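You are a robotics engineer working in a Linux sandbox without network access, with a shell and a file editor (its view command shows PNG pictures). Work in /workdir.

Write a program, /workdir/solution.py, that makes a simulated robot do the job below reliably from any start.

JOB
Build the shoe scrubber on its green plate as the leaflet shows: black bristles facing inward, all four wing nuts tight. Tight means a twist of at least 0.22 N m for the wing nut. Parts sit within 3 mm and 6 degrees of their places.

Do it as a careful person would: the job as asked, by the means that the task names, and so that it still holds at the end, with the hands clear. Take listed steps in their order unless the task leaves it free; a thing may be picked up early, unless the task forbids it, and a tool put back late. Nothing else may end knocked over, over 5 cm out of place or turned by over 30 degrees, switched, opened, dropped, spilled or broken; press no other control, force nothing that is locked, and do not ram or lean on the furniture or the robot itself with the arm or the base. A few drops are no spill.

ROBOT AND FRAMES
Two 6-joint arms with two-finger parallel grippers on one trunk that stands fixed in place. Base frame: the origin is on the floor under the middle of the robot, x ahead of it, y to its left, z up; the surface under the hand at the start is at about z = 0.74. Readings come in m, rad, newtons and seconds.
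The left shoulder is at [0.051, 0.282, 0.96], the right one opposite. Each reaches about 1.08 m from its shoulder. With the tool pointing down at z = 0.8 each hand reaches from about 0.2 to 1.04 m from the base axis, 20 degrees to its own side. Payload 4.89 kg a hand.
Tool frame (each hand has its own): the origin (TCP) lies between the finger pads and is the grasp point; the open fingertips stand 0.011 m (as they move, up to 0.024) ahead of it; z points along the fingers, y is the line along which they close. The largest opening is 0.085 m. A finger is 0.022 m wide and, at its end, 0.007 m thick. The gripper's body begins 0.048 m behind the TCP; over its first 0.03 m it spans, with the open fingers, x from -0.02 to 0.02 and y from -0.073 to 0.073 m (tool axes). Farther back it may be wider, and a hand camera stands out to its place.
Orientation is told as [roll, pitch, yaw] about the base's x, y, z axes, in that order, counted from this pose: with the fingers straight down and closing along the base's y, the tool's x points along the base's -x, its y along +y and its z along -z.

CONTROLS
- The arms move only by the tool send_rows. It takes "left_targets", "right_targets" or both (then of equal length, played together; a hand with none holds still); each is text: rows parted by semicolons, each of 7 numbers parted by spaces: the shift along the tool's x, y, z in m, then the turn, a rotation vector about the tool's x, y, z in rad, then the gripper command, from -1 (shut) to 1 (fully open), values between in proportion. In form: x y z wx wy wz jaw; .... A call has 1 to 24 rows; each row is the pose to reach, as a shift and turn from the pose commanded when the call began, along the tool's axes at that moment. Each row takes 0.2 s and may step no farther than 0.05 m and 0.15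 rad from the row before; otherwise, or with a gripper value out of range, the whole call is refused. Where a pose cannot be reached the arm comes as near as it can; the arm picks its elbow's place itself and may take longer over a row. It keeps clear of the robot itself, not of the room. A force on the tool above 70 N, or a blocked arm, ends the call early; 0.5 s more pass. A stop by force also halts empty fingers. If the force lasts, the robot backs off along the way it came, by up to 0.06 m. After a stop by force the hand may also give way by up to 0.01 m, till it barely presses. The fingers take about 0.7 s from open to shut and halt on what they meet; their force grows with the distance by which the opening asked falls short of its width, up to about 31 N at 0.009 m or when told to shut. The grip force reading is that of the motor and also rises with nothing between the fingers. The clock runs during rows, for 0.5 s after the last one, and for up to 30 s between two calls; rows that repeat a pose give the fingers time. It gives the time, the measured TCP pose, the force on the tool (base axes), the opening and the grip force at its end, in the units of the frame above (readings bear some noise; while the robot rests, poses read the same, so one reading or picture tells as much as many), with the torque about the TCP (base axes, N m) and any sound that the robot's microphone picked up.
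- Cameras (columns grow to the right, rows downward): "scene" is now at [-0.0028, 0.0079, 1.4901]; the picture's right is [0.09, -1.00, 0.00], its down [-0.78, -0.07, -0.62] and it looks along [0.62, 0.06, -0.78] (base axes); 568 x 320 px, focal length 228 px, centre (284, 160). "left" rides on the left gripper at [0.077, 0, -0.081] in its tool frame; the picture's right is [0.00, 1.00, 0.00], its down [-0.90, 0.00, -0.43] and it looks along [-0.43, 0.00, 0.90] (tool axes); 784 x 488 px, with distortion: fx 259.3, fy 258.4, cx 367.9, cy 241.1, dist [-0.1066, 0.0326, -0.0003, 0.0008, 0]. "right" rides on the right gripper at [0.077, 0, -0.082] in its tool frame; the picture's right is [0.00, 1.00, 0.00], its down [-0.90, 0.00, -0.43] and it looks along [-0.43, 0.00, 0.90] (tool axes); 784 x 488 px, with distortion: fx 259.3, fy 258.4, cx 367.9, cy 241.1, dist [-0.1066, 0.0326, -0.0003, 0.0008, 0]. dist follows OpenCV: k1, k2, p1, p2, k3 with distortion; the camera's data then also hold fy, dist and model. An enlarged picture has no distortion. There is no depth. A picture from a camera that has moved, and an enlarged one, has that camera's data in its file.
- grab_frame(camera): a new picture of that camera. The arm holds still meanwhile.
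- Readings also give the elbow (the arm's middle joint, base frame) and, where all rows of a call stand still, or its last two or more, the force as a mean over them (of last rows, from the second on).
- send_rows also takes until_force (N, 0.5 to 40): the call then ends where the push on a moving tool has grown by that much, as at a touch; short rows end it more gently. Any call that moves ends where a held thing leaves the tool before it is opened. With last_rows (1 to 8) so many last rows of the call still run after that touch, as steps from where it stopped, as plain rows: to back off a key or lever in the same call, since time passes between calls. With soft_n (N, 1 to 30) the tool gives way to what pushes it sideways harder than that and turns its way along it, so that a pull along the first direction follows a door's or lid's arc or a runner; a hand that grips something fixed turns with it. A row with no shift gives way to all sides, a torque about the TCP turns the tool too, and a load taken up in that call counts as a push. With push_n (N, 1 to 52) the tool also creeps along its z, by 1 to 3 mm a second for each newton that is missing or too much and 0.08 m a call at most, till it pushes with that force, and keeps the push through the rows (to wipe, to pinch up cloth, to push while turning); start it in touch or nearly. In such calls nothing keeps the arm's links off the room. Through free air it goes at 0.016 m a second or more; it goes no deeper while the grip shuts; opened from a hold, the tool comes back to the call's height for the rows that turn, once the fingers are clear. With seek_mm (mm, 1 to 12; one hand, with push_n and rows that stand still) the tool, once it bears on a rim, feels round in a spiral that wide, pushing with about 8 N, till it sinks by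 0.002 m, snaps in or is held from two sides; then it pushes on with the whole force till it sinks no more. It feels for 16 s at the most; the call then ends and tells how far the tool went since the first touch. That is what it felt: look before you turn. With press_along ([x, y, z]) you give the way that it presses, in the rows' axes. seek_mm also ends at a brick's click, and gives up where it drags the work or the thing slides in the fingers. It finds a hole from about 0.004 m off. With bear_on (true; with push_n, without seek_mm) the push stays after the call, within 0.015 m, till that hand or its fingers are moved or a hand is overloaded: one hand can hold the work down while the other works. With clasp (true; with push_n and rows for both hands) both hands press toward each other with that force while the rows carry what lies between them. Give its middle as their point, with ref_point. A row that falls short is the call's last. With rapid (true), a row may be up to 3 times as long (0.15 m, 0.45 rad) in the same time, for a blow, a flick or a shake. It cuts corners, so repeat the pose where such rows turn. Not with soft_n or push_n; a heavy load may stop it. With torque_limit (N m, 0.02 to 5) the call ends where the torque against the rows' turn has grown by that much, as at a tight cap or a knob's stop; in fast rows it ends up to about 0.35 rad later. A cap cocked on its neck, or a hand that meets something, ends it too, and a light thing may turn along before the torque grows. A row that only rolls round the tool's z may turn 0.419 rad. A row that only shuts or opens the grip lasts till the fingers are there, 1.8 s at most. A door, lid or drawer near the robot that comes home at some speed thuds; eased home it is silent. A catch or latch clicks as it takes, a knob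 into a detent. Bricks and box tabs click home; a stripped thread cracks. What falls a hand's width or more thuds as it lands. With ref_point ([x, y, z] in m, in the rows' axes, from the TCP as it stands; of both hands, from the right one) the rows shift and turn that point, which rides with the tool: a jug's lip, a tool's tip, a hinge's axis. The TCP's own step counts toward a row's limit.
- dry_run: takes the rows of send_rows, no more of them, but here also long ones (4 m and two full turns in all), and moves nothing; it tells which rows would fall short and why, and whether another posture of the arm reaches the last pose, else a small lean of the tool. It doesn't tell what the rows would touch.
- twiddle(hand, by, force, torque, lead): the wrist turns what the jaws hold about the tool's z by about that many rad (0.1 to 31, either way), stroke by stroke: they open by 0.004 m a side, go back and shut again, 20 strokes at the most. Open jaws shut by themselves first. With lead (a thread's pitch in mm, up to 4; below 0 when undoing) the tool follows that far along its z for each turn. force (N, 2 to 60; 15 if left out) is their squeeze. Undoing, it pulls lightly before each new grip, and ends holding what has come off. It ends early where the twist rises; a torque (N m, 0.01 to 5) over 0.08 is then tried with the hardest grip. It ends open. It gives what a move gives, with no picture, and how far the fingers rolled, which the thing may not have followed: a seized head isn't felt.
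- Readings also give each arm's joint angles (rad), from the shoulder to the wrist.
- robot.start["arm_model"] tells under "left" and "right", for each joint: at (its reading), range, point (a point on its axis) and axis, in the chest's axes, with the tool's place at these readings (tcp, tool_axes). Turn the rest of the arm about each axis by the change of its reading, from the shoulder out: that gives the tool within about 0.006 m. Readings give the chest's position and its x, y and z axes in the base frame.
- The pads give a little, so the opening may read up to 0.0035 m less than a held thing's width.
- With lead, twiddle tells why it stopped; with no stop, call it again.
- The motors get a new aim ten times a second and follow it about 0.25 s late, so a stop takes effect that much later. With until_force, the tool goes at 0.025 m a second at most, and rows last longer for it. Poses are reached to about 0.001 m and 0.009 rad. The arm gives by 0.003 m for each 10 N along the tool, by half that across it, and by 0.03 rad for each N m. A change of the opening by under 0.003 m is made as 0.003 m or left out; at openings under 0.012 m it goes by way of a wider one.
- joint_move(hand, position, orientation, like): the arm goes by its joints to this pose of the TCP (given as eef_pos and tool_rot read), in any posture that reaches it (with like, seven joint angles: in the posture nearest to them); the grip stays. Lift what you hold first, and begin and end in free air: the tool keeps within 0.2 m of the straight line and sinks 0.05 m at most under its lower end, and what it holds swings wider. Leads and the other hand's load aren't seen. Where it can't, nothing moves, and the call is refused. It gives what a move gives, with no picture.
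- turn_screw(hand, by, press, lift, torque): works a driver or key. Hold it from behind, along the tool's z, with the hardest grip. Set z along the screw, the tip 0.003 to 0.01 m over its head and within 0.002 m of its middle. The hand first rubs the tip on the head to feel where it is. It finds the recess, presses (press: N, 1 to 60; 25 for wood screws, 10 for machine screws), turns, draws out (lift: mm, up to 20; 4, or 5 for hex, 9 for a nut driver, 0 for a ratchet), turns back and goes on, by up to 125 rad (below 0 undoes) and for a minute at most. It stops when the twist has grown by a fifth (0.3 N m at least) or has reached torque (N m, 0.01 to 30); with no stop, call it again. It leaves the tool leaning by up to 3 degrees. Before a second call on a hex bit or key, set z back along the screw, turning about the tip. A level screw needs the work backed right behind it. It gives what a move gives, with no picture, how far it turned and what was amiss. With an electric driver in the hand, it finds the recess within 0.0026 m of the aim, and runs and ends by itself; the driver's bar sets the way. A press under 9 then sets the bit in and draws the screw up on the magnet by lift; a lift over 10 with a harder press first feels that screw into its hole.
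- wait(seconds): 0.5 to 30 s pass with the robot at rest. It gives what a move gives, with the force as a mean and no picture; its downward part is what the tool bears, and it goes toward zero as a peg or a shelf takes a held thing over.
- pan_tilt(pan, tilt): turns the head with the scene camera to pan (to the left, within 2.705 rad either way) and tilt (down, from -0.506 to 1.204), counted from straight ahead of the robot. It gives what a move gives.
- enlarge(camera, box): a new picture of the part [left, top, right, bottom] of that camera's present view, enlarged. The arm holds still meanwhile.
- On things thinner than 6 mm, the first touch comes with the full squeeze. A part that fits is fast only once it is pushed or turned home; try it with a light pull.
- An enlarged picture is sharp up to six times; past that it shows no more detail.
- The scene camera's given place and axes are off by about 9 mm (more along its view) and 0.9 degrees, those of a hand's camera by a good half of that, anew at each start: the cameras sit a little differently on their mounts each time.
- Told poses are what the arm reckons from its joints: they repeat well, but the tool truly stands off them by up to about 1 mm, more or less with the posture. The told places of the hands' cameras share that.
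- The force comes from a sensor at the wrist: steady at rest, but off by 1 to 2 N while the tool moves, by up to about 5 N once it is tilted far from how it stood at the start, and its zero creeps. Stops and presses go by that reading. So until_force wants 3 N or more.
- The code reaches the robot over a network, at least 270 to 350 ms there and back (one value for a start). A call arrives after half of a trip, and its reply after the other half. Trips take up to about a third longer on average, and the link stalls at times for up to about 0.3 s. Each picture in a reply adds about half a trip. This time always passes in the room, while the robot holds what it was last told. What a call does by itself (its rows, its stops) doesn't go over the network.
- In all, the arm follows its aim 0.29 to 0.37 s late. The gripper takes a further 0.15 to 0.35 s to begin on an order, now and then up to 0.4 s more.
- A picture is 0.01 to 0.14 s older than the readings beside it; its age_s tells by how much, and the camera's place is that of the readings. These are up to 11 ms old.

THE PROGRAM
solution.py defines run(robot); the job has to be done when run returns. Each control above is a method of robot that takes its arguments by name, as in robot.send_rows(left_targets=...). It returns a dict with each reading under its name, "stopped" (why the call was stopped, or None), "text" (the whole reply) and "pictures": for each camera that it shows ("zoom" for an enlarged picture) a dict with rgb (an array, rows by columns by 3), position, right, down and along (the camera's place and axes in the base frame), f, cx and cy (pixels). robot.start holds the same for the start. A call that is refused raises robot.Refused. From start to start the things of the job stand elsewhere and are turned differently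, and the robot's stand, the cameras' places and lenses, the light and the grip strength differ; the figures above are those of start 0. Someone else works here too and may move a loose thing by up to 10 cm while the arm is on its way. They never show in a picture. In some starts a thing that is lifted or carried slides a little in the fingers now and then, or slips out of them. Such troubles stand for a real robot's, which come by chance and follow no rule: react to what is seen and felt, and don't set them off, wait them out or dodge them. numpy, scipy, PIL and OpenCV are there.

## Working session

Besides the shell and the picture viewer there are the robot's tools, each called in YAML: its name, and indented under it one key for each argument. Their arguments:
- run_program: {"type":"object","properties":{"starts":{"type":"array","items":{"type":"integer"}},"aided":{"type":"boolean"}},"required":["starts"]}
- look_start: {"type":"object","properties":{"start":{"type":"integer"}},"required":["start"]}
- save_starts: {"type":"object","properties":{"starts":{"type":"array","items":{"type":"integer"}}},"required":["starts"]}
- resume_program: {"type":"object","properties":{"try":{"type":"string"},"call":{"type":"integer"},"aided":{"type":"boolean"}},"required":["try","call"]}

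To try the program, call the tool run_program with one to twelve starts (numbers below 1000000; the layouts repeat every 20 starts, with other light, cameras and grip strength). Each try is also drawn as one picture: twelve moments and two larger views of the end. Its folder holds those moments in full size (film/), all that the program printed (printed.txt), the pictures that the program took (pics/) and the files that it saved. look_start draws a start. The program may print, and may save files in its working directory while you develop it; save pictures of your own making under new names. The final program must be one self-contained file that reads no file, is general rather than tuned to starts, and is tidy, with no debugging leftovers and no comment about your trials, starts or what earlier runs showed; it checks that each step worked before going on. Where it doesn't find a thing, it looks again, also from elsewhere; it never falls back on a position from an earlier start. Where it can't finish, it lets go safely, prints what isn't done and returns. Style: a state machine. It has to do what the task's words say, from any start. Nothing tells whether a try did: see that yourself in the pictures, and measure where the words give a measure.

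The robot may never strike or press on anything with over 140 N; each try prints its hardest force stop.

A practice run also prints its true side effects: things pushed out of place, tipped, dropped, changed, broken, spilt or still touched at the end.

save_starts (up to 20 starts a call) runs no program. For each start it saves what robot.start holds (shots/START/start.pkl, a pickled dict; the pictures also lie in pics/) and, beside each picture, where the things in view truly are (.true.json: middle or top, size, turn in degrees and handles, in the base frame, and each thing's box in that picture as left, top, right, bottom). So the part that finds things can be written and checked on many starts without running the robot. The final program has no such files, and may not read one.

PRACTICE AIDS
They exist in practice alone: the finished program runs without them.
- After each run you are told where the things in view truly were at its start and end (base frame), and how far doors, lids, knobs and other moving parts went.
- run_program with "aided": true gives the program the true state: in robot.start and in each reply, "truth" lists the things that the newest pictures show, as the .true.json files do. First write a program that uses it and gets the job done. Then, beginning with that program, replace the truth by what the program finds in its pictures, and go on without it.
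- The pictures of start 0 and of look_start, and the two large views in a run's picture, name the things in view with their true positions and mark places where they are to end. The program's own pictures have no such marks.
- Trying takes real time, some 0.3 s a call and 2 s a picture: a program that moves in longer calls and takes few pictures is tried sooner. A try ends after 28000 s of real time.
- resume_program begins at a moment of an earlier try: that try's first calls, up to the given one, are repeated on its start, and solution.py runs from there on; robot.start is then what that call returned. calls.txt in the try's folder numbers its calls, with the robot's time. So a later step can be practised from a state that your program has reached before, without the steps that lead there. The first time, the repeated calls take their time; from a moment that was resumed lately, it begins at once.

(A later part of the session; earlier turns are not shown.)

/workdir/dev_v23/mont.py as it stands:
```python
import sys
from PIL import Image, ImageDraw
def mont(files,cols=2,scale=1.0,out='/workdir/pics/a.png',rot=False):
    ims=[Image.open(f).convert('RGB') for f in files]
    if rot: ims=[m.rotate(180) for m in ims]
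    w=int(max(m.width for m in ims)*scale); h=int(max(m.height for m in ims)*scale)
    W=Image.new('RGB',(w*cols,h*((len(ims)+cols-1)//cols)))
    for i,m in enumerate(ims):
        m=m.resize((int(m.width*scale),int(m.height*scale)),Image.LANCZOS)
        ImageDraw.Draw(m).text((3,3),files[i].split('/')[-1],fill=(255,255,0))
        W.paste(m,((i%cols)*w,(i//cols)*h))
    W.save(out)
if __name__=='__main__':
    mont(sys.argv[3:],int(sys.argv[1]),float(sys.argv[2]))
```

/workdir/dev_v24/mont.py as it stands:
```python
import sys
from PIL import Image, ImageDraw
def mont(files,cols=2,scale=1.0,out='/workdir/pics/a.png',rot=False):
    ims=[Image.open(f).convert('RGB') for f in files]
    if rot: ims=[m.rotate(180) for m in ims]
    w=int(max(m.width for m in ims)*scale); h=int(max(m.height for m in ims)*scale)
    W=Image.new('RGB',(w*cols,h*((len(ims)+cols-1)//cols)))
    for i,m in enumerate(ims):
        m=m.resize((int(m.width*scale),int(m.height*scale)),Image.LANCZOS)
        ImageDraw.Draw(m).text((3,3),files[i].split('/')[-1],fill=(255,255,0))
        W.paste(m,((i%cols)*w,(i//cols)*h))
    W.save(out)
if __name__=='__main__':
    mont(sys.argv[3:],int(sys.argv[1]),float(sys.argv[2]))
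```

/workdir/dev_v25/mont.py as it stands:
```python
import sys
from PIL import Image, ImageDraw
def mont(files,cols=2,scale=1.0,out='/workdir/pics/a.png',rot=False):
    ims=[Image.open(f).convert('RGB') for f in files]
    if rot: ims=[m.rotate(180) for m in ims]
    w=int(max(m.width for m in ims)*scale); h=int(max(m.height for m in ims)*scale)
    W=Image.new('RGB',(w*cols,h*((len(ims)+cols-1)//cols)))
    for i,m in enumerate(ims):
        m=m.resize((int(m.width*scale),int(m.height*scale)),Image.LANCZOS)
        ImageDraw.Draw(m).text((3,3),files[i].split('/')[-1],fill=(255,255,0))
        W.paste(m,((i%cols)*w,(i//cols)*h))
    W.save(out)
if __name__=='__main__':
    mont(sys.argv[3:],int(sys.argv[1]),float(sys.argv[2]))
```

```bash
cd /workdir; grep -n "class Job" -A420 dev/p5_job.py | sed -n 1,520p
```

```text
18:class Job:
19-    """The state machine: each state is a method that returns the next one, or None at the end."""
20-
21-    def __init__(self, robot):
22-        self.robot = robot
23-        self.arms = [Arm(robot, 'left'), Arm(robot, 'right')]
24-        self.head = Camera(robot, 'scene')
25-        self.steps = leaflet_steps()
26-        self.seats = [seat for step in self.steps for seat in step]
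27-        self.bench = self.plate = self.plate_start = self.overview = None
28-        self.arm = self.thing = self.grip = self.lean = self.seat = self.goal = None
29-        self.uncalibrated = list(self.arms)
30-        self.surveys = self.troubles = self.picks = 0
31-        self.put_aside = self.stale = False
32-
33-    def run(self):
34-        state = self.locate
35-        while state:
36-            try:
37-                state = state()
38-            except (Trouble, self.robot.Refused, ValueError) as trouble:      # the last: a fit with nothing to go on
39-                print('%s: %s' % (state.__name__, trouble))
40-                self.troubles += 1
41-                state = self.recover if self.troubles < MOST_TROUBLES + 4 else self.finish
42-
43-    # ------------------------------------------------------------ what is known
44-
45-    @property
46-    def spent(self):
47-        return self.troubles >= MOST_TROUBLES or self.picks >= MOST_PICKS
48-
49-    @property
50-    def open_seats(self):
51-        """The empty seats of the leaflet's first unfinished step."""
52-        return next((seats for step in self.steps if (seats := [seat for seat in step if not seat.thing])), [])
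53-
54-    @property
55-    def built(self):
56-        return [seat.thing for seat in self.seats if seat.thing]
57-
58-    @property
59-    def loose(self):
60-        return [thing for thing in self.bench.things if thing.kind in GRIPS and thing not in self.built]
61-
62-    def others(self, thing):
63-        return [other for other in self.bench.things if other is not thing]
64-
65-    def seat_of(self, thing, proud=0.0025):
66-        return next((seat for seat in self.open_seats if seat.takes(thing, self.plate.pose, proud)), None)
67-
68-    def build_in(self, thing, seat):
69-        thing.pose = min(seat.poses(self.plate.pose), key=lambda home: gap(home, thing.pose)[1])
70-        seat.thing, self.bench.mishaps, self.bench.shunned = thing, [], []
71-        print('%s built in' % thing.kind)
72-
73-    def move_plate(self, pose):
74-        change = pose @ inverse(self.plate.pose)
75-        for thing in [self.plate, *self.built]:
76-            thing.pose = change @ thing.pose
77-
78-    def fit_plate(self, rough, shots, rise):
79-        """The plate's pose in the pictures, and how well they bear it out."""
80-        screens = [(thing.shape, rough @ inverse(self.plate.pose) @ thing.pose) for thing in self.built]
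81-        return fit_widely(self.plate.shape, rough, shots, (0.002, 0.002, rise, 1e-5, 1e-5, 0.01), screens,
82-                          grid(*[np.arange(-2, 3) * 0.0035] * 2, [0]))
83-
84-    # ------------------------------------------------------------ plans
85-
86-    def outlets(self, arm, kind):
87-        """Where a hand can take a part of this kind: (price, state, poses of the part), the cheapest first."""
88-        shape, seats = SHAPES[kind], [seat for seat in self.open_seats if seat.kind == kind]
89-        found = [(0, self.insert, [pose for seat in seats for pose in seat.poses(self.plate.pose)])]
90-        places, detour = self.bench.free_places(3), 24 + MISHAP_PRICE / 2 * len(self.bench.mishaps)
91-        if kind not in SMALL:
92-            middle = shift(*places[0][:2], TABLE + 0.17) @ turn(arm.side * PI / 4 * X)
93-            found.append((detour + 2, self.hand_over, [middle @ same for same in ALIKE[kind]]))
94-        for k, rest in enumerate(RESTS[kind]):
95-            yaws = np.arange(12) * PI / 6 if k == 0 else (0, PI / 2, PI) if kind in SMALL else (0, PI)
96-            poses = np.array([resting(kind, turn(yaw * Z) @ rest, at, TABLE + MM) for at in places for yaw in yaws])
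97-            found.append((detour + (36 + 8 * k if k else 0), self.set_down, poses[self.bench.bare_under(shape, poses)]))
98-        found = [outlet for outlet in found if len(outlet[2]) and (outlet[1] == self.set_down or not self.put_aside)]
99-        return sorted(found, key=lambda outlet: outlet[0])
100-
101-    def onward(self, arm, kind, grip, in_hand, outlets, limit=np.inf):
102-        """The cheapest way on for a part in this grip: price, state and the part's pose."""
103-        best = limit, None, None
104-        for price, state, poses in outlets:
105-            if price < best[0] and state != (self.hand_over if grip in GRIPS[kind] else self.insert):
106-                prices = price + self.bench.rate(arm, np.array(poses) @ inverse(in_hand), grip.width, slack=0.002)
107-                best = (prices.min(), state, poses[prices.argmin()]) if prices.min() < best[0] else best
108-        return best if best[1] else (np.inf, None, None)
109-
110-    def best_pick(self, thing):
111-        """The cheapest way to take up a part and bring it on: price, arm, grip, the part's like pose and a lean."""
112-        kind, options = thing.kind, []
113-        leans = [0] if kind in SMALL else [0, 0.15, -0.15, 0.3, -0.3]
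114-        ways = [(same, lean) for same in ALIKE[kind] for lean in leans]
115-        for grip in GRIPS[kind] + ([] if self.seat_of(thing, PROUD[kind]) else SPARE_GRIPS[kind]):
116-            tilted = {lean: grip.pose @ about(grip.point, lean * X) for lean in leans}
117-            poses = np.array([thing.pose @ same @ tilted[lean] for same, lean in ways])
118-            for arm in self.arms:
119-                prices = self.bench.rate(arm, poses, grip.width, thing) + [50 * abs(lean) for _, lean in ways]
120-                options.append((grip.price + prices.min(), arm, grip, *ways[prices.argmin()]))
121-        outlets = {arm: self.outlets(arm, kind) for arm in self.arms}
122-        best = (np.inf,)
123-        for price, arm, grip, same, lean in sorted(options, key=lambda option: option[0]):
124-            if price < best[0]:
125-                price += self.onward(arm, kind, grip, inverse(grip.pose), outlets[arm], best[0] - price)[0]
126-                best = (price, arm, grip, thing.pose @ same, lean) if price < best[0] else best
127-        return best
128-
129-    def shortfall(self):
130-        """How far the plate has to be drawn toward the robot for the hands to work all its nuts."""
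131-        tools = np.array([self.plate.pose @ seat.pose @ GRIPS['wing nut'][0].pose for seat in self.steps[-1]])
132-        way, most = 0, MOST_DRAW - (self.plate_start - self.plate.pose)[0, 3]
133-        while way + 0.005 <= most and np.max([arm.solve(shift(-way, 0, 0.06) @ tools)[0][:, 2]
134-                                             for arm in self.arms], 0).min() < LEAST_BEND:
135-            way += 0.005
136-        return way
137-
138-    # ------------------------------------------------------------ states: getting to know the bench
139-
140-    def locate(self):
141-        """Finds the plate and the room with the head's camera."""
142-        for arm in self.arms:
143-            arm.line(arm.park)
144-        for pan in (0, 0.5, -0.5):
145-            self.robot.pan_tilt(pan=pan + 0.03 * self.troubles, tilt=0.9)
146-            self.overview = Shot(self.robot.grab_frame(camera='scene')['pictures']['scene'], self.head)
147-            patch = green_patch(self.overview, TABLE + PLATE_TOP * MM)
148-            if patch and 0.17 < patch[1].min() and patch[1].max() < 0.33:
149-                self.plate = Thing('plate', shift(*patch[0], TABLE) @ turn(patch[2] * Z))
150-                self.head.learn_table(self.overview, self.plate.pose)
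151-                self.bench = Bench(self.arms, Room([self.overview], self.plate.pose), self.plate)
152-                self.uncalibrated = list(self.arms)
153-                return self.calibrate
154-        raise Trouble('the green plate is not in sight')
155-
156-    def calibrate(self):
157-        """Finds a hand camera's true place from six views of the plate, and ties its frame to the plate."""
158-        arm, shots, plate = self.uncalibrated[0], [], self.plate.pose
159-        arm.camera.fix, arm.camera.bias = np.eye(4), np.eye(4)
160-        arm.set_jaws(0)
161-        fingers, tool = arm.shoot(apply(arm.pose, SEAM), 0.022), arm.pose
162-        for roll, pitch, yaw in CALIBRATION_VIEWS:
163-            rotation = turn((roll * arm.side, pitch, 0)) @ turn(yaw * arm.side * Z) @ DOWN
164-            if not self.bench.view_from(arm, plate[:3, 3] + 0.04 * Z, 0.29, rotation, 0.12):
165-                continue
166-            if not shots:
167-                plate = rough_plate(arm.shoot(plate[:3, 3] + grid([-0.15, 0.15], [-0.15, 0.15], [0]), 0))
168-            shots.append(arm.shoot(apply(plate, MARKS), 0.018))
169-        plate, misfit = calibrate(arm.camera, shots, plate, fingers, tool) if len(shots) > 3 else (plate, np.inf)
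170-        if misfit > 0.7 * MM:
171-            raise Trouble('the views of the plate do not agree')
172-        if arm is self.arms[0]:
173-            self.head.bias = shift(*(plate[:2, 3] - self.plate.pose[:2, 3]), 0) @ self.head.bias
174-            self.plate.pose = self.plate_start = frame(plate[:3, :3], (*plate[:2, 3], TABLE))
175-        if np.linalg.norm((self.plate.pose - plate)[:2, 3]) > 0.005:
176-            raise Trouble('the hands see the plate in different places')
177-        arm.camera.bias = shift((self.plate.pose - plate)[:3, 3])
178-        self.uncalibrated.pop(0)
179-        return self.calibrate if self.uncalibrated else self.survey
180-
181-    def survey(self):
182-        """Looks over the whole table, each time from other places, and finds what is not yet built in."""
183-        bench, shots = self.bench, []
184-        nudge = SURVEY_NUDGES[self.surveys % len(SURVEY_NUDGES)]
185-        self.surveys += 1
186-        for arm in self.arms:
187-            for ahead, aside in np.add(SURVEY_VIEWS, nudge):
188-                target = np.array([bench.room.foot + ahead, self.plate.pose[1, 3] + arm.side * aside, TABLE])
189-                if bench.view_from(arm, target, 0.4, DOWN, 0.12):
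190-                    shots.append(arm.shoot(target + grid([-0.17, 0.19], [-0.22, 0.22], [0]), 0))
191-                    if arm.camera.table_colour is None:
192-                        arm.camera.learn_table(shots[-1], self.plate.pose)
193-        if self.surveys == 1:
194-            bench.room = Room([*shots, self.overview], self.plate.pose)
195-        self.find_plate(shots)
196-        self.find_parts(shots)
197-        bench.shunned, self.stale, self.thing = [], False, None
198-        return self.choose
199-
200-    def find_plate(self, shots):
201-        pose, share = self.fit_plate(self.plate.pose, shots, 1e-5)
202-        for plate in find_boards('plate', shots) if share < 0.55 else ():
203-            rough = min((plate.pose @ same for same in HALF_TURNS), key=lambda new: gap(new, pose)[1])
204-            pose, share = max((pose, share), self.fit_plate(rough, shots, 1e-5), key=lambda pair: pair[1])
205-        if share < 0.35:
206-            raise Trouble('the plate is not to be seen')
207-        self.move_plate(pose)
208-
209-    def find_parts(self, shots):
210-        """Keeps the parts that are still where they were, and looks for the rest."""
211-        known = [self.plate, *find_boards('tray', shots, self.bench.things), *self.built]
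212-        known += [thing for thing in self.loose if not thing.doubted and still_there(thing, shots, self.others(thing))]
213-        for seat in self.open_seats if self.picks else ():
214-            known += find_on_posts(seat, self.plate.pose, shots, known)
215-        doubted = [thing for thing in self.loose if thing.doubted]
216-        for kind in SEARCH_ORDER:
217-            wanted = sum(seat.kind == kind for seat in self.seats) - sum(thing.kind == kind for thing in known)
218-            known += find(kind, shots, known, doubted, self.bench.room.holds, wanted) if wanted > 0 else []
219-        self.bench.things = known
220-
221-    # ------------------------------------------------------------ states: fetching a part
222-
223-    def choose(self):
224-        """Takes on a part for the leaflet's next step: one that lies on the plate, else the easiest to get at."""
225-        if not self.open_seats or self.spent:
226-            return self.finish
227-        if self.stale:
228-            return self.survey
229-        kind, self.put_aside = self.open_seats[0].kind, False
230-        things = [thing for thing in self.loose if thing.kind == kind]
231-        if not things:
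232-            raise Trouble('no %s is in sight' % kind)
233-        things = [thing for thing in things if np.linalg.norm((thing.middle - self.plate.middle)[:2]) < 0.135] or things
234-        plans = [(self.best_pick(thing), thing) for thing in ([self.thing] if self.thing in things else things)]
235-        plan, self.thing = min(plans, key=lambda pair: min(pair[0][0], 200) + 10 * pair[1].failures)
236-        self.arm = plan[1] if np.isfinite(plan[0]) else self.arms[int(self.thing.middle[1] < 0)]
237-        return self.inspect
238-
239-    def inspect(self):
240-        """Looks at the part closely from two sides, and plans the grip."""
241-        arm, thing, shots = self.arm, self.thing, []
242-        for yaw in (-0.8, 0.8):
243-            if self.bench.view_from(arm, thing.middle, 0.17 + thing.shape.radius, turn(yaw * Z) @ DOWN, 0.4):
244-                shots.append(arm.shoot(thing.corners, 0.03))
245-        pose, quality = examine(thing, shots, self.others(thing))
246-        if quality < 0.5:
247-            thing.doubted = True
248-            raise Trouble('the %s is not where it was' % thing.kind)
249-        thing.pose = pose
250-        if thing.kind != 'wing nut' and self.seat_of(thing):
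251-            self.build_in(thing, self.seat_of(thing))
252-            return self.choose
253-        plan = self.best_pick(thing)
254-        if np.isinf(plan[0]):
255-            return self.shove
256-        self.arm, self.grip, thing.pose, self.lean = plan[1:]
257-        return self.pick
258-
259-    def shove(self):
260-        """Pushes a part that the jaws can't get round out into the open."""
261-        thing = self.thing
262-        self.picks += 1
263-        ways = [(price, arm, start, end) for arm in self.arms for price, start, end in self.bench.shoves(arm, thing)]
264-        if not ways or self.spent:
265-            return self.make_room
266-        _, arm, start, end = min(ways, key=lambda way: way[0])
267-        self.arm = arm
268-        arm.set_jaws(LEAST_OPENING)
269-        self.bench.travel(arm, start)
270-        arm.feel(end, force=8)
271-        thing.pose = shift((arm.pose - start)[:3, 3] * 0.9) @ thing.pose
272-        self.bench.mishaps.append((arm, start))      # should it still be stuck, it is pushed another way
273-        arm.line(shift(0.04 * Z) @ arm.aim)
274-        return self.inspect
275-
276-    def make_room(self):
277-        """Turns to the loose part that stands nearest in the way, so as to put it aside."""
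278-        points = cKDTree(apply(self.thing.pose, self.thing.shape.edges[:, :3]))
279-        gaps = {thing: points.query(apply(thing.pose, thing.shape.edges[:, :3]))[0].min()
280-                for thing in self.loose if thing is not self.thing}
281-        if self.put_aside or self.spent or min(gaps.values(), default=np.inf) > 0.06:
282-            raise Trouble('there is no room to get at the %s' % self.thing.kind)
283-        self.thing = min(gaps, key=lambda thing: gaps[thing] + 0.02 * thing.failures)
284-        self.put_aside = True
285-        return self.inspect
286-
287-    def pick(self):
288-        """Checks from just above that the part is still there, then takes it."""
289-        arm, thing, grip, bench = self.arm, self.thing, self.grip, self.bench
290-        self.picks += 1
291-        hold = grip.pose @ about(grip.point, self.lean * X)
292-        up = upward(thing.pose @ hold)
293-        above = shift(0.05 * up) @ thing.pose @ hold
294-        opening = bench.opening_for(thing.pose @ hold, grip.width + 0.02 * abs(self.lean), thing)
295-        wide = np.isfinite(bench.hand_price(above[None], FULL_OPENING, 0, None)[0])
296-        arm.set_jaws(FULL_OPENING if wide else opening)
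297-        bench.travel(arm, above)
298-        pose, quality = settle(thing.kind, thing.pose, [arm.shoot(thing.corners, 0.01)],
299-                               screens_of(self.others(thing)), (0.0015, 0.0015, 0.0004, 0.01, 0.01, 0.02))
300-        if quality < 0.45 or gap(pose, thing.pose)[0] > 0.004:
301-            raise Trouble('the %s has moved' % thing.kind)
302-        thing.pose, tool = pose, pose @ hold
303-        arm.set_jaws(opening)
304-        if arm.feel(shift(0.04 * up) @ tool, tool) and (arm.pose - tool)[2, 3] > 0.002:
305-            raise Trouble('the fingers met something on the way to the %s' % thing.kind)
306-        arm.take(thing, grip)
307-        bench.things.remove(thing)
308-        self.seat = self.seat_of(thing, PROUD[thing.kind])
309-        if self.seat and grip in GRIPS['wing nut']:
310-            return self.tighten
311-        if arm.feel(shift(0.015 * Z) @ arm.aim, force=12):
312-            raise Trouble('the %s does not come up' % thing.kind)
313-        return self.carry
314-
315-    def carry(self):
316-        """Decides where the part in the hand goes."""
317-        arm, kind = self.arm, self.arm.held.kind
318-        _, state, self.goal = self.onward(arm, kind, arm.grip, arm.in_hand, self.outlets(arm, kind))
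319-        if not state:
320-            self.bench.shunned += self.bench.free_places(3)
321-            raise Trouble('there is no place for the %s' % kind)
322-        return state
323-
324-    def release(self, arm):
325-        """Counts the part in the hand among the things on the table again."""
326-        arm.held.pose = arm.pose @ arm.in_hand
327-        self.bench.things.append(arm.held)
328-        arm.held = None
329-
330-    def let_go(self, arm):
331-        """Opens the jaws as far as there is room and draws the hand up."""
332-        arm.set_jaws(self.bench.opening_for(arm.pose, arm.grip.width))
333-        self.release(arm)
334-        arm.line(shift(0.04 * upward(arm.pose)) @ arm.aim)
335-
336-    def set_down(self):
337-        """Puts the part on the bare table, to be taken anew."""
338-        arm = self.arm
339-        self.bench.shunned.append(self.goal[:3, 3])      # a second go takes another place
340-        self.bench.travel(arm, overhead(arm, self.goal @ inverse(arm.in_hand)))
341-        doubt = (0.008 if arm.measure_held() else 0.03) + 0.003 * arm.held.failures
342-        tool = self.goal @ inverse(arm.in_hand)
343-        arm.line(at_height(tool, arm.aim[2, 3] - 0.01))
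344-        if not arm.touch_down() or (arm.pose - tool)[2, 3] > doubt or arm.width < NOTHING:
345-            raise Trouble('the %s did not meet the table' % arm.held.kind)
346-        self.let_go(arm)
347-        return self.choose
348-
349-    def hand_over(self):
350-        """The other hand takes a tipped part by its upright grip."""
351-        giver, thing, bench = self.arm, self.arm.held, self.bench
352-        taker = bench.other(giver)
353-        bench.travel(giver, self.goal @ inverse(giver.in_hand))
354-        giver.measure_held()
355-        thing.pose, outlets = giver.pose @ giver.in_hand, self.outlets(taker, thing.kind)
356-        approach = np.array([shift(-0.06 * Z), np.eye(4)])
357-        options = [(grip.price + bench.rate(taker, pose @ grip.pose @ approach, grip.width).max()
358-                    + self.onward(taker, thing.kind, grip, inverse(grip.pose), outlets)[0], grip, pose)
359-                   for grip in GRIPS[thing.kind] for pose in [thing.pose @ same for same in ALIKE[thing.kind]]
360-                   if np.linalg.norm(apply(pose @ grip.pose, grip.point) - apply(giver.pose, giver.grip.point)) > 0.07]
361-        price, grip, thing.pose = min(options, key=lambda option: option[0], default=(np.inf, None, thing.pose))
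362-        if np.isinf(price):
363-            raise Trouble('the other hand cannot take the %s' % thing.kind)
364-        bench.travel(taker, thing.pose @ grip.pose @ approach[0], alone=False)
365-        taker.set_jaws(FULL_OPENING)
366-        thing.pose, share = fit_widely(
367-            thing.shape, thing.pose, [taker.shoot(thing.corners, 0.01)], (0.0015,) * 3 + (0.02,) * 3,
368-            [(gripper_outline(round(giver.width / MM)), giver.pose)], grid(*[(-0.003, 0, 0.003)] * 3))
369-        if share < 0.4:
370-            raise Trouble('the other hand does not see the %s' % thing.kind)
371-        taker.set_jaws(grip.width + SLACKS[0])
372-        if taker.feel(thing.pose @ grip.pose @ shift(-0.04 * Z), thing.pose @ grip.pose):
373-            raise Trouble('the other hand met something')
374-        taker.take(thing, grip)
375-        giver.held, self.arm = None, taker
376-        giver.set_jaws(giver.grip.width + SLACKS[0])
377-        giver.line(giver.aim @ shift(-0.06 * Z))
378-        bench.park(giver)
379-        return self.carry
380-
381-    # ------------------------------------------------------------ states: building in
382-
383-    def sight(self, arm):
384-        """From just over the seat, measures the part in the hand and the plate with the same camera."""
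385-        plate, goal = self.plate, self.goal
386-        inward = goal[:3, 1] * np.copysign(0.03, goal[:3, 1] @ (plate.pose - goal)[:3, 3])
387-        lookout = goal if arm.held.kind in SMALL else shift(inward) @ goal
388-        self.bench.travel(arm, overhead(arm, lookout @ inverse(arm.in_hand)))
389-        if not arm.measure_held():
390-            raise Trouble('the %s is not made out in the hand' % arm.held.kind)
391-        wide, screens = arm.shoot(plate.corners), screens_of(self.built)
392-        pose, share = self.fit_plate(plate.pose, [wide], 0.0005)
393-        if share < 0.35:
394-            raise Trouble('the plate is not where it was')
395-        posts = apply(pose, MARKS)
396-        away = np.linalg.norm((posts - (goal if arm.held.kind in SMALL else wide.pose)[:3, 3])[:, :2], axis=1)
397-        post = posts[np.argmin(away + ~wide.sees(posts + 0.2 * MM * Z, screens))]
398-        pose, _ = fit(plate.shape, pose, [arm.shoot([post, post - 0.012 * Z], 0.008)],
399-                      (0.0007, 0.0007, 0.0001, 1e-5, 1e-5, 1e-5), screens=screens, reaches=(1, 0.7, 0.5, 0.3, 0.3))
400-        self.goal = pose @ inverse(plate.pose) @ goal
401-        self.move_plate(frame(pose[:3, :3], (*pose[:2, 3], TABLE)))
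402-
403-    def insert(self):
404-        """Lowers the part over its pins or studs, by feel; where it sticks, lifts it and tries a little aside."""
405-        arm, kind = self.arm, self.arm.held.kind
406-        self.seat = seat = min(self.open_seats, key=lambda seat: gap(self.plate.pose @ seat.pose, self.goal)[0])
407-        for nudge in SEAT_NUDGES:
408-            self.sight(arm)
409-            tool = self.goal @ inverse(arm.in_hand) @ shift(nudge)
410-            if self.bench.ease(arm, tool[None])[0] < 0:
411-                break
412-            arm.line(overhead(arm, tool))
413-            below = shift(-0.004 * Z) @ tool
414-            touched = arm.feel(*(shift(0, 0, seat.drop + k * MM) @ tool for k in range(3, -5, -1)), below)
415-            if kind in SMALL and (arm.pose - tool)[2, 3] > seat.drop - 0.004:
416-                arm.seek()
417-                below = frame(below[:3, :3], (*arm.pose[:2, 3], below[2, 3]))
418-            if PROUD[kind] < (arm.pose - tool)[2, 3] < seat.drop - 0.004 and arm.width > NOTHING:
419-                touched = arm.feel(below, force=8)
420-            down = touched and (arm.pose - tool)[2, 3] < PROUD[kind]
421-            if down and kind == 'wing nut' and arm.width > NOTHING:
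422-                return self.tighten
423-            if down and kind == 'red brush' and self.shortfall():
424-                return self.draw_near
425-            if down or arm.width < NOTHING or arm.feel(overhead(arm, arm.aim), force=10):
426-                self.let_go(arm)
427-                return self.verify
428-        raise Trouble('the %s does not go home' % kind)
429-
430-    def draw_near(self):
431-        """Draws the plate into reach by the brush that has just gone onto its pins."""
432-        arm, start = self.arm, self.arm.pose
433-        arm.feel(shift(-(self.shortfall() + 0.008) * X) @ arm.aim, force=40)      # the arm gives by about so much
434-        arm.send([arm.pose] * 2)
435-        self.move_plate(shift((arm.pose - start)[0, 3] * X) @ self.plate.pose)
436-        self.let_go(arm)
437-        return self.survey
438-
```

```bash
cd /workdir; ls runs/030_start126/pics | grep png | sed -n '1,400p' | tr '\n' ' '; grep -n -E "enlarge" runs/030_start126/calls.txt | awk '{print $1,$2}' | tr '\n' ' '
```

```text
000_left.png 000_right.png 000_scene.png 005_scene.png 007_zoom.png 011_zoom.png 012_zoom.png 015_zoom.png 018_zoom.png 020_zoom.png 023_zoom.png 026_zoom.png 029_zoom.png 036_zoom.png 037_zoom.png 040_zoom.png 043_zoom.png 045_zoom.png 048_zoom.png 051_zoom.png 057_zoom.png 060_zoom.png 062_zoom.png 065_zoom.png 069_zoom.png 071_zoom.png 074_zoom.png 076_zoom.png 080_zoom.png 083_zoom.png 088_zoom.png 095_zoom.png 096_zoom.png 097_zoom.png 107_zoom.png 109_zoom.png 112_zoom.png 116_zoom.png 123_zoom.png 124_zoom.png 125_zoom.png 135_zoom.png 137_zoom.png 139_zoom.png 144_zoom.png 151_zoom.png 152_zoom.png 153_zoom.png 162_zoom.png 166_zoom.png 169_zoom.png 173_zoom.png 180_zoom.png 181_zoom.png 182_zoom.png 191_zoom.png 194_zoom.png 196_zoom.png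 201_zoom.png 208_zoom.png 209_zoom.png 210_zoom.png 219_zoom.png 222_zoom.png 225_zoom.png 233_zoom.png 235_zoom.png 237_zoom.png 239_zoom.png 242_zoom.png 245_zoom.png 247_zoom.png 249_zoom.png 253_zoom.png 257_zoom.png 261_zoom.png 267_zoom.png 268_zoom.png 269_zoom.png 278_zoom.png 283_zoom.png 286_zoom.png 290_zoom.png 296_zoom.png 298_zoom.png 299_zoom.png 307_zoom.png 310_zoom.png 314_zoom.png 318_zoom.png 324_zoom.png 325_zoom.png 326_zoom.png 335_zoom.png 338_zoom.png 341_zoom.png 346_zoom.png 353_zoom.png 364_zoom.png 367_zoom.png 371_zoom.png 377_zoom.png 378_zoom.png 379_zoom.png 388_zoom.png 390_zoom.png 392_zoom.png 396_zoom.png 403_zoom.png 404_zoom.png 405_zoom.png 412_zoom.png 414_zoom.png 416_zoom.png 420_zoom.png 428_zoom.png 429_zoom.png 430_zoom.png 438_zoom.png 441_zoom.png 445_zoom.png 449_zoom.png 456_zoom.png 465_zoom.png 468_zoom.png 472_zoom.png 478_zoom.png 479_zoom.png 480_zoom.png 544_zoom.png 547_zoom.png 550_zoom.png 554_zoom.png 562_zoom.png 570_zoom.png 573_zoom.png 577_zoom.png 583_zoom.png 584_zoom.png 585_zoom.png 649_zoom.png 652_zoom.png 655_zoom.png 660_zoom.png 667_zoom.png 677_zoom.png 680_zoom.png 685_zoom.png 692_zoom.png 701_zoom.png 704_zoom.png 709_zoom.png 715_zoom.png 716_zoom.png 717_zoom.png 781_zoom.png 786_zoom.png 789_zoom.png 798_zoom.png 801_zoom.png 805_zoom.png 813_zoom.png 822_zoom.png 825_zoom.png 829_zoom.png 835_zoom.png 836_zoom.png 837_zoom.png 900_zoom.png 6:6 11.7 9:9 19.9 10:10 20.7 12:12 25.1 14:14 31.0 16:16 35.9 18:18 41.2 20:20 46.3 22:22 49.8 27:27 65.2 28:28 65.9 30:30 70.1 32:32 76.0 34:34 80.9 36:36 86.2 38:38 91.3 42:42 103.2 44:44 107.0 46:46 110.4 48:48 114.0 51:51 120.6 53:53 124.2 55:55 127.7 57:57 131.5 60:60 168.5 62:62 173.3 66:66 183.2 72:72 196.8 73:73 197.4 74:74 198.0 82:82 216.8 84:84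 224.5 86:86 229.4 90:90 238.9 96:96 252.8 97:97 253.5 98:98 254.1 106:106 273.0 108:108 279.6 110:110 284.5 114:114 293.9 120:120 306.4 121:121 307.1 122:122 307.6 130:130 326.7 134:134 340.4 136:136 345.4 140:140 354.7 146:146 369.4 147:147 370.0 148:148 370.7 156:156 390.1 159:159 399.6 161:161 404.6 165:165 413.9 171:171 428.9 172:172 429.5 173:173 430.1 181:181 451.6 184:184 462.5 187:187 469.4 194:194 482.2 196:196 485.9 198:198 489.3 200:200 493.0 203:203 498.9 205:205 502.5 207:207 505.9 209:209 509.6 213:213 528.2 216:216 534.9 220:220 543.7 226:226 558.7 227:227 559.3 228:228 560.0 236:236 578.0 240:240 590.7 243:243 597.6 247:247 607.6 253:253 621.7 254:254 622.3 255:255 622.9 263:263 641.9 266:266 651.8 269:269 658.7 273:273 669.0 279:279 683.9 280:280 684.5 281:281 685.1 289:289 703.8 292:292 713.3 295:295 720.5 299:299 731.4 306:306 750.4 316:316 781.8 319:319 788.7 323:323 797.0 329:329 810.1 330:330 810.8 331:331 811.5 339:339 829.2 341:341 835.1 343:343 839.9 347:347 849.7 353:353 863.4 354:354 864.0 355:355 864.5 362:362 880.5 364:364 885.8 366:366 890.6 370:370 900.3 377:377 918.4 378:378 919.0 379:379 919.6 387:387 939.1 390:390 951.1 393:393 958.3 397:397 971.1 404:404 990.6 412:412 1012.7 415:415 1019.7 419:419 1030.1 425:425 1044.1 426:426 1044.7 427:427 1045.3 488:488 1200.6 491:491 1211.8 494:494 1218.9 498:498 1232.2 505:505 1252.5 513:513 1275.3 516:516 1282.2 520:520 1292.4 526:526 1306.4 527:527 1307.0 528:528 1307.6 589:589 1462.8 592:592 1472.5 595:595 1479.2 600:600 1495.7 607:607 1514.7 616:616 1541.2 619:619 1548.4 624:624 1565.0 631:631 1582.9 640:640 1609.4 643:643 1616.4 647:647 1627.9 653:653 1642.2 654:654 1642.7 655:655 1643.3 717:717 1802.6 722:722 1818.9 725:725 1826.1 734:734 1855.8 737:737 1863.0 741:741 1877.5 748:748 1898.9 757:757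 1929.6 760:760 1936.5 764:764 1948.0 770:770 1961.8 771:771 1962.4 772:772 1963.1 833:833 2120.5 
```

```bash
cd /workdir; sed -n 438,560p dev/p5_job.py; P=runs/030_start126/pics; python dev/mont.py 3 0.7 $P/544_zoom.png $P/649_zoom.png $P/781_zoom.png $P/900_zoom.png $P/835_zoom.png runs/030_start126/film/11_2127s.png; python -c "
from PIL import Image; print(Image.open('/workdir/pics/a.png').size)"
```

```text
    def tighten(self):
        """Runs the nut down by half turns of the wrist, then turns it in small steps till it is tight."""
        arm = self.arm
        floor = (self.plate.pose @ self.seat.pose @ inverse(arm.in_hand))[2, 3]
        axis, zero = arm.pose[:2, 3], arm.torque[2]
        self.release(arm)
        for _ in range(MOST_STROKES):
            if arm.spin > 0.5:
                height = max(floor, arm.pose[2, 3])
                arm.set_jaws(0.05)
                arm.roll(-PI, 0.4)
                arm.aim, zero = arm.pose, arm.torque[2]
                arm.send([frame(arm.aim[:3, :3], (*axis, height))] * 2, [0.05, 0])
                if not 0.012 < arm.width < 0.024:
                    raise Trouble('the jaws have lost the wing nut')
            start = arm.pose
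            stopped = arm.roll(PI / 2 - arm.spin, 0.25, push_n=4, torque_limit=0.15)
            axis = (start + arm.pose)[:2, 3] / 2
            for _ in range(10 if stopped else 0):
                arm.roll(0.08, 0.05)
                if arm.torque[2] - zero > TIGHT:
                    self.thing.pose = self.plate.pose @ self.seat.pose
                    arm.set_jaws(0.05)
                    arm.aim = arm.pose
                    arm.line(shift(0.04 * Z) @ arm.aim)
                    return self.verify
        raise Trouble('the wing nut does not come tight')

    def verify(self):
        """Checks in a picture that the part sits as the leaflet shows."""
        arm, thing, shots = self.arm, self.thing, []
        spins = ALL_TURNS[:12] if thing.kind == 'wing nut' else ALL_TURNS[:1]
        for yaw in (0.8, -0.8):
            if self.bench.view_from(arm, thing.middle, 0.19 + thing.shape.radius, turn(yaw * Z) @ DOWN, 0.4):
                shots.append(arm.shoot(thing.corners, 0.03))
            pose, quality = max((settle(thing.kind, thing.pose @ spin, shots, screens_of(self.others(thing)),
                                        (0.002, 0.002, 0.002, 0.03, 0.03, 0.1)) for spin in spins),
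                                key=lambda pair: pair[1])
            if quality > 0.45 and self.seat.takes(Thing(thing.kind, pose), self.plate.pose):
                thing.pose = pose
                self.build_in(thing, self.seat)
                return self.choose
        raise Trouble('the %s is not home' % thing.kind)

    # ------------------------------------------------------------ states: trouble and the end

    def recover(self):
        """Brings the hands clear by feel, puts aside what they hold, and has everything looked at anew."""
        if self.uncalibrated:
            return self.finish if self.spent else self.locate
        self.stale = self.put_aside = True
        self.bench.mishaps.append(self.bench.errand)
        if self.thing:
            self.thing.failures += 1
            self.thing.doubted |= self.thing.failures > 2
        for arm in sorted(self.arms, key=lambda arm: bool(arm.held)):
            arm.send([arm.aim] * 3)
            if arm.width < NOTHING:
                arm.held = None
            if not arm.held and gap(arm.pose, arm.park)[0] > 0.02:
                if arm.opening == 0:
                    arm.set_jaws(arm.width + SLACKS[-2])
                arm.feel(arm.aim @ shift(-0.03 * Z), force=10)
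            if arm.feel(overhead(arm, arm.aim), force=12) and arm.held:
                self.let_go(arm)
        return self.carry if self.arm and self.arm.held else self.choose

    def finish(self):
        """Lets go of anything still held, takes the hands away and tells how far the job has come."""
        for arm in self.arms:
            with suppress(Trouble, self.robot.Refused):
                if arm.held:
                    arm.touch_down()
                    self.let_go(arm)
                if self.bench:
                    self.bench.park(arm)
        missing = [seat.kind for seat in self.seats if not seat.thing]
        print('Not done: ' + ', '.join(missing) if missing else 'The shoe scrubber is built.')


def run(robot):
    Job(robot).run()
(1644, 682)
```

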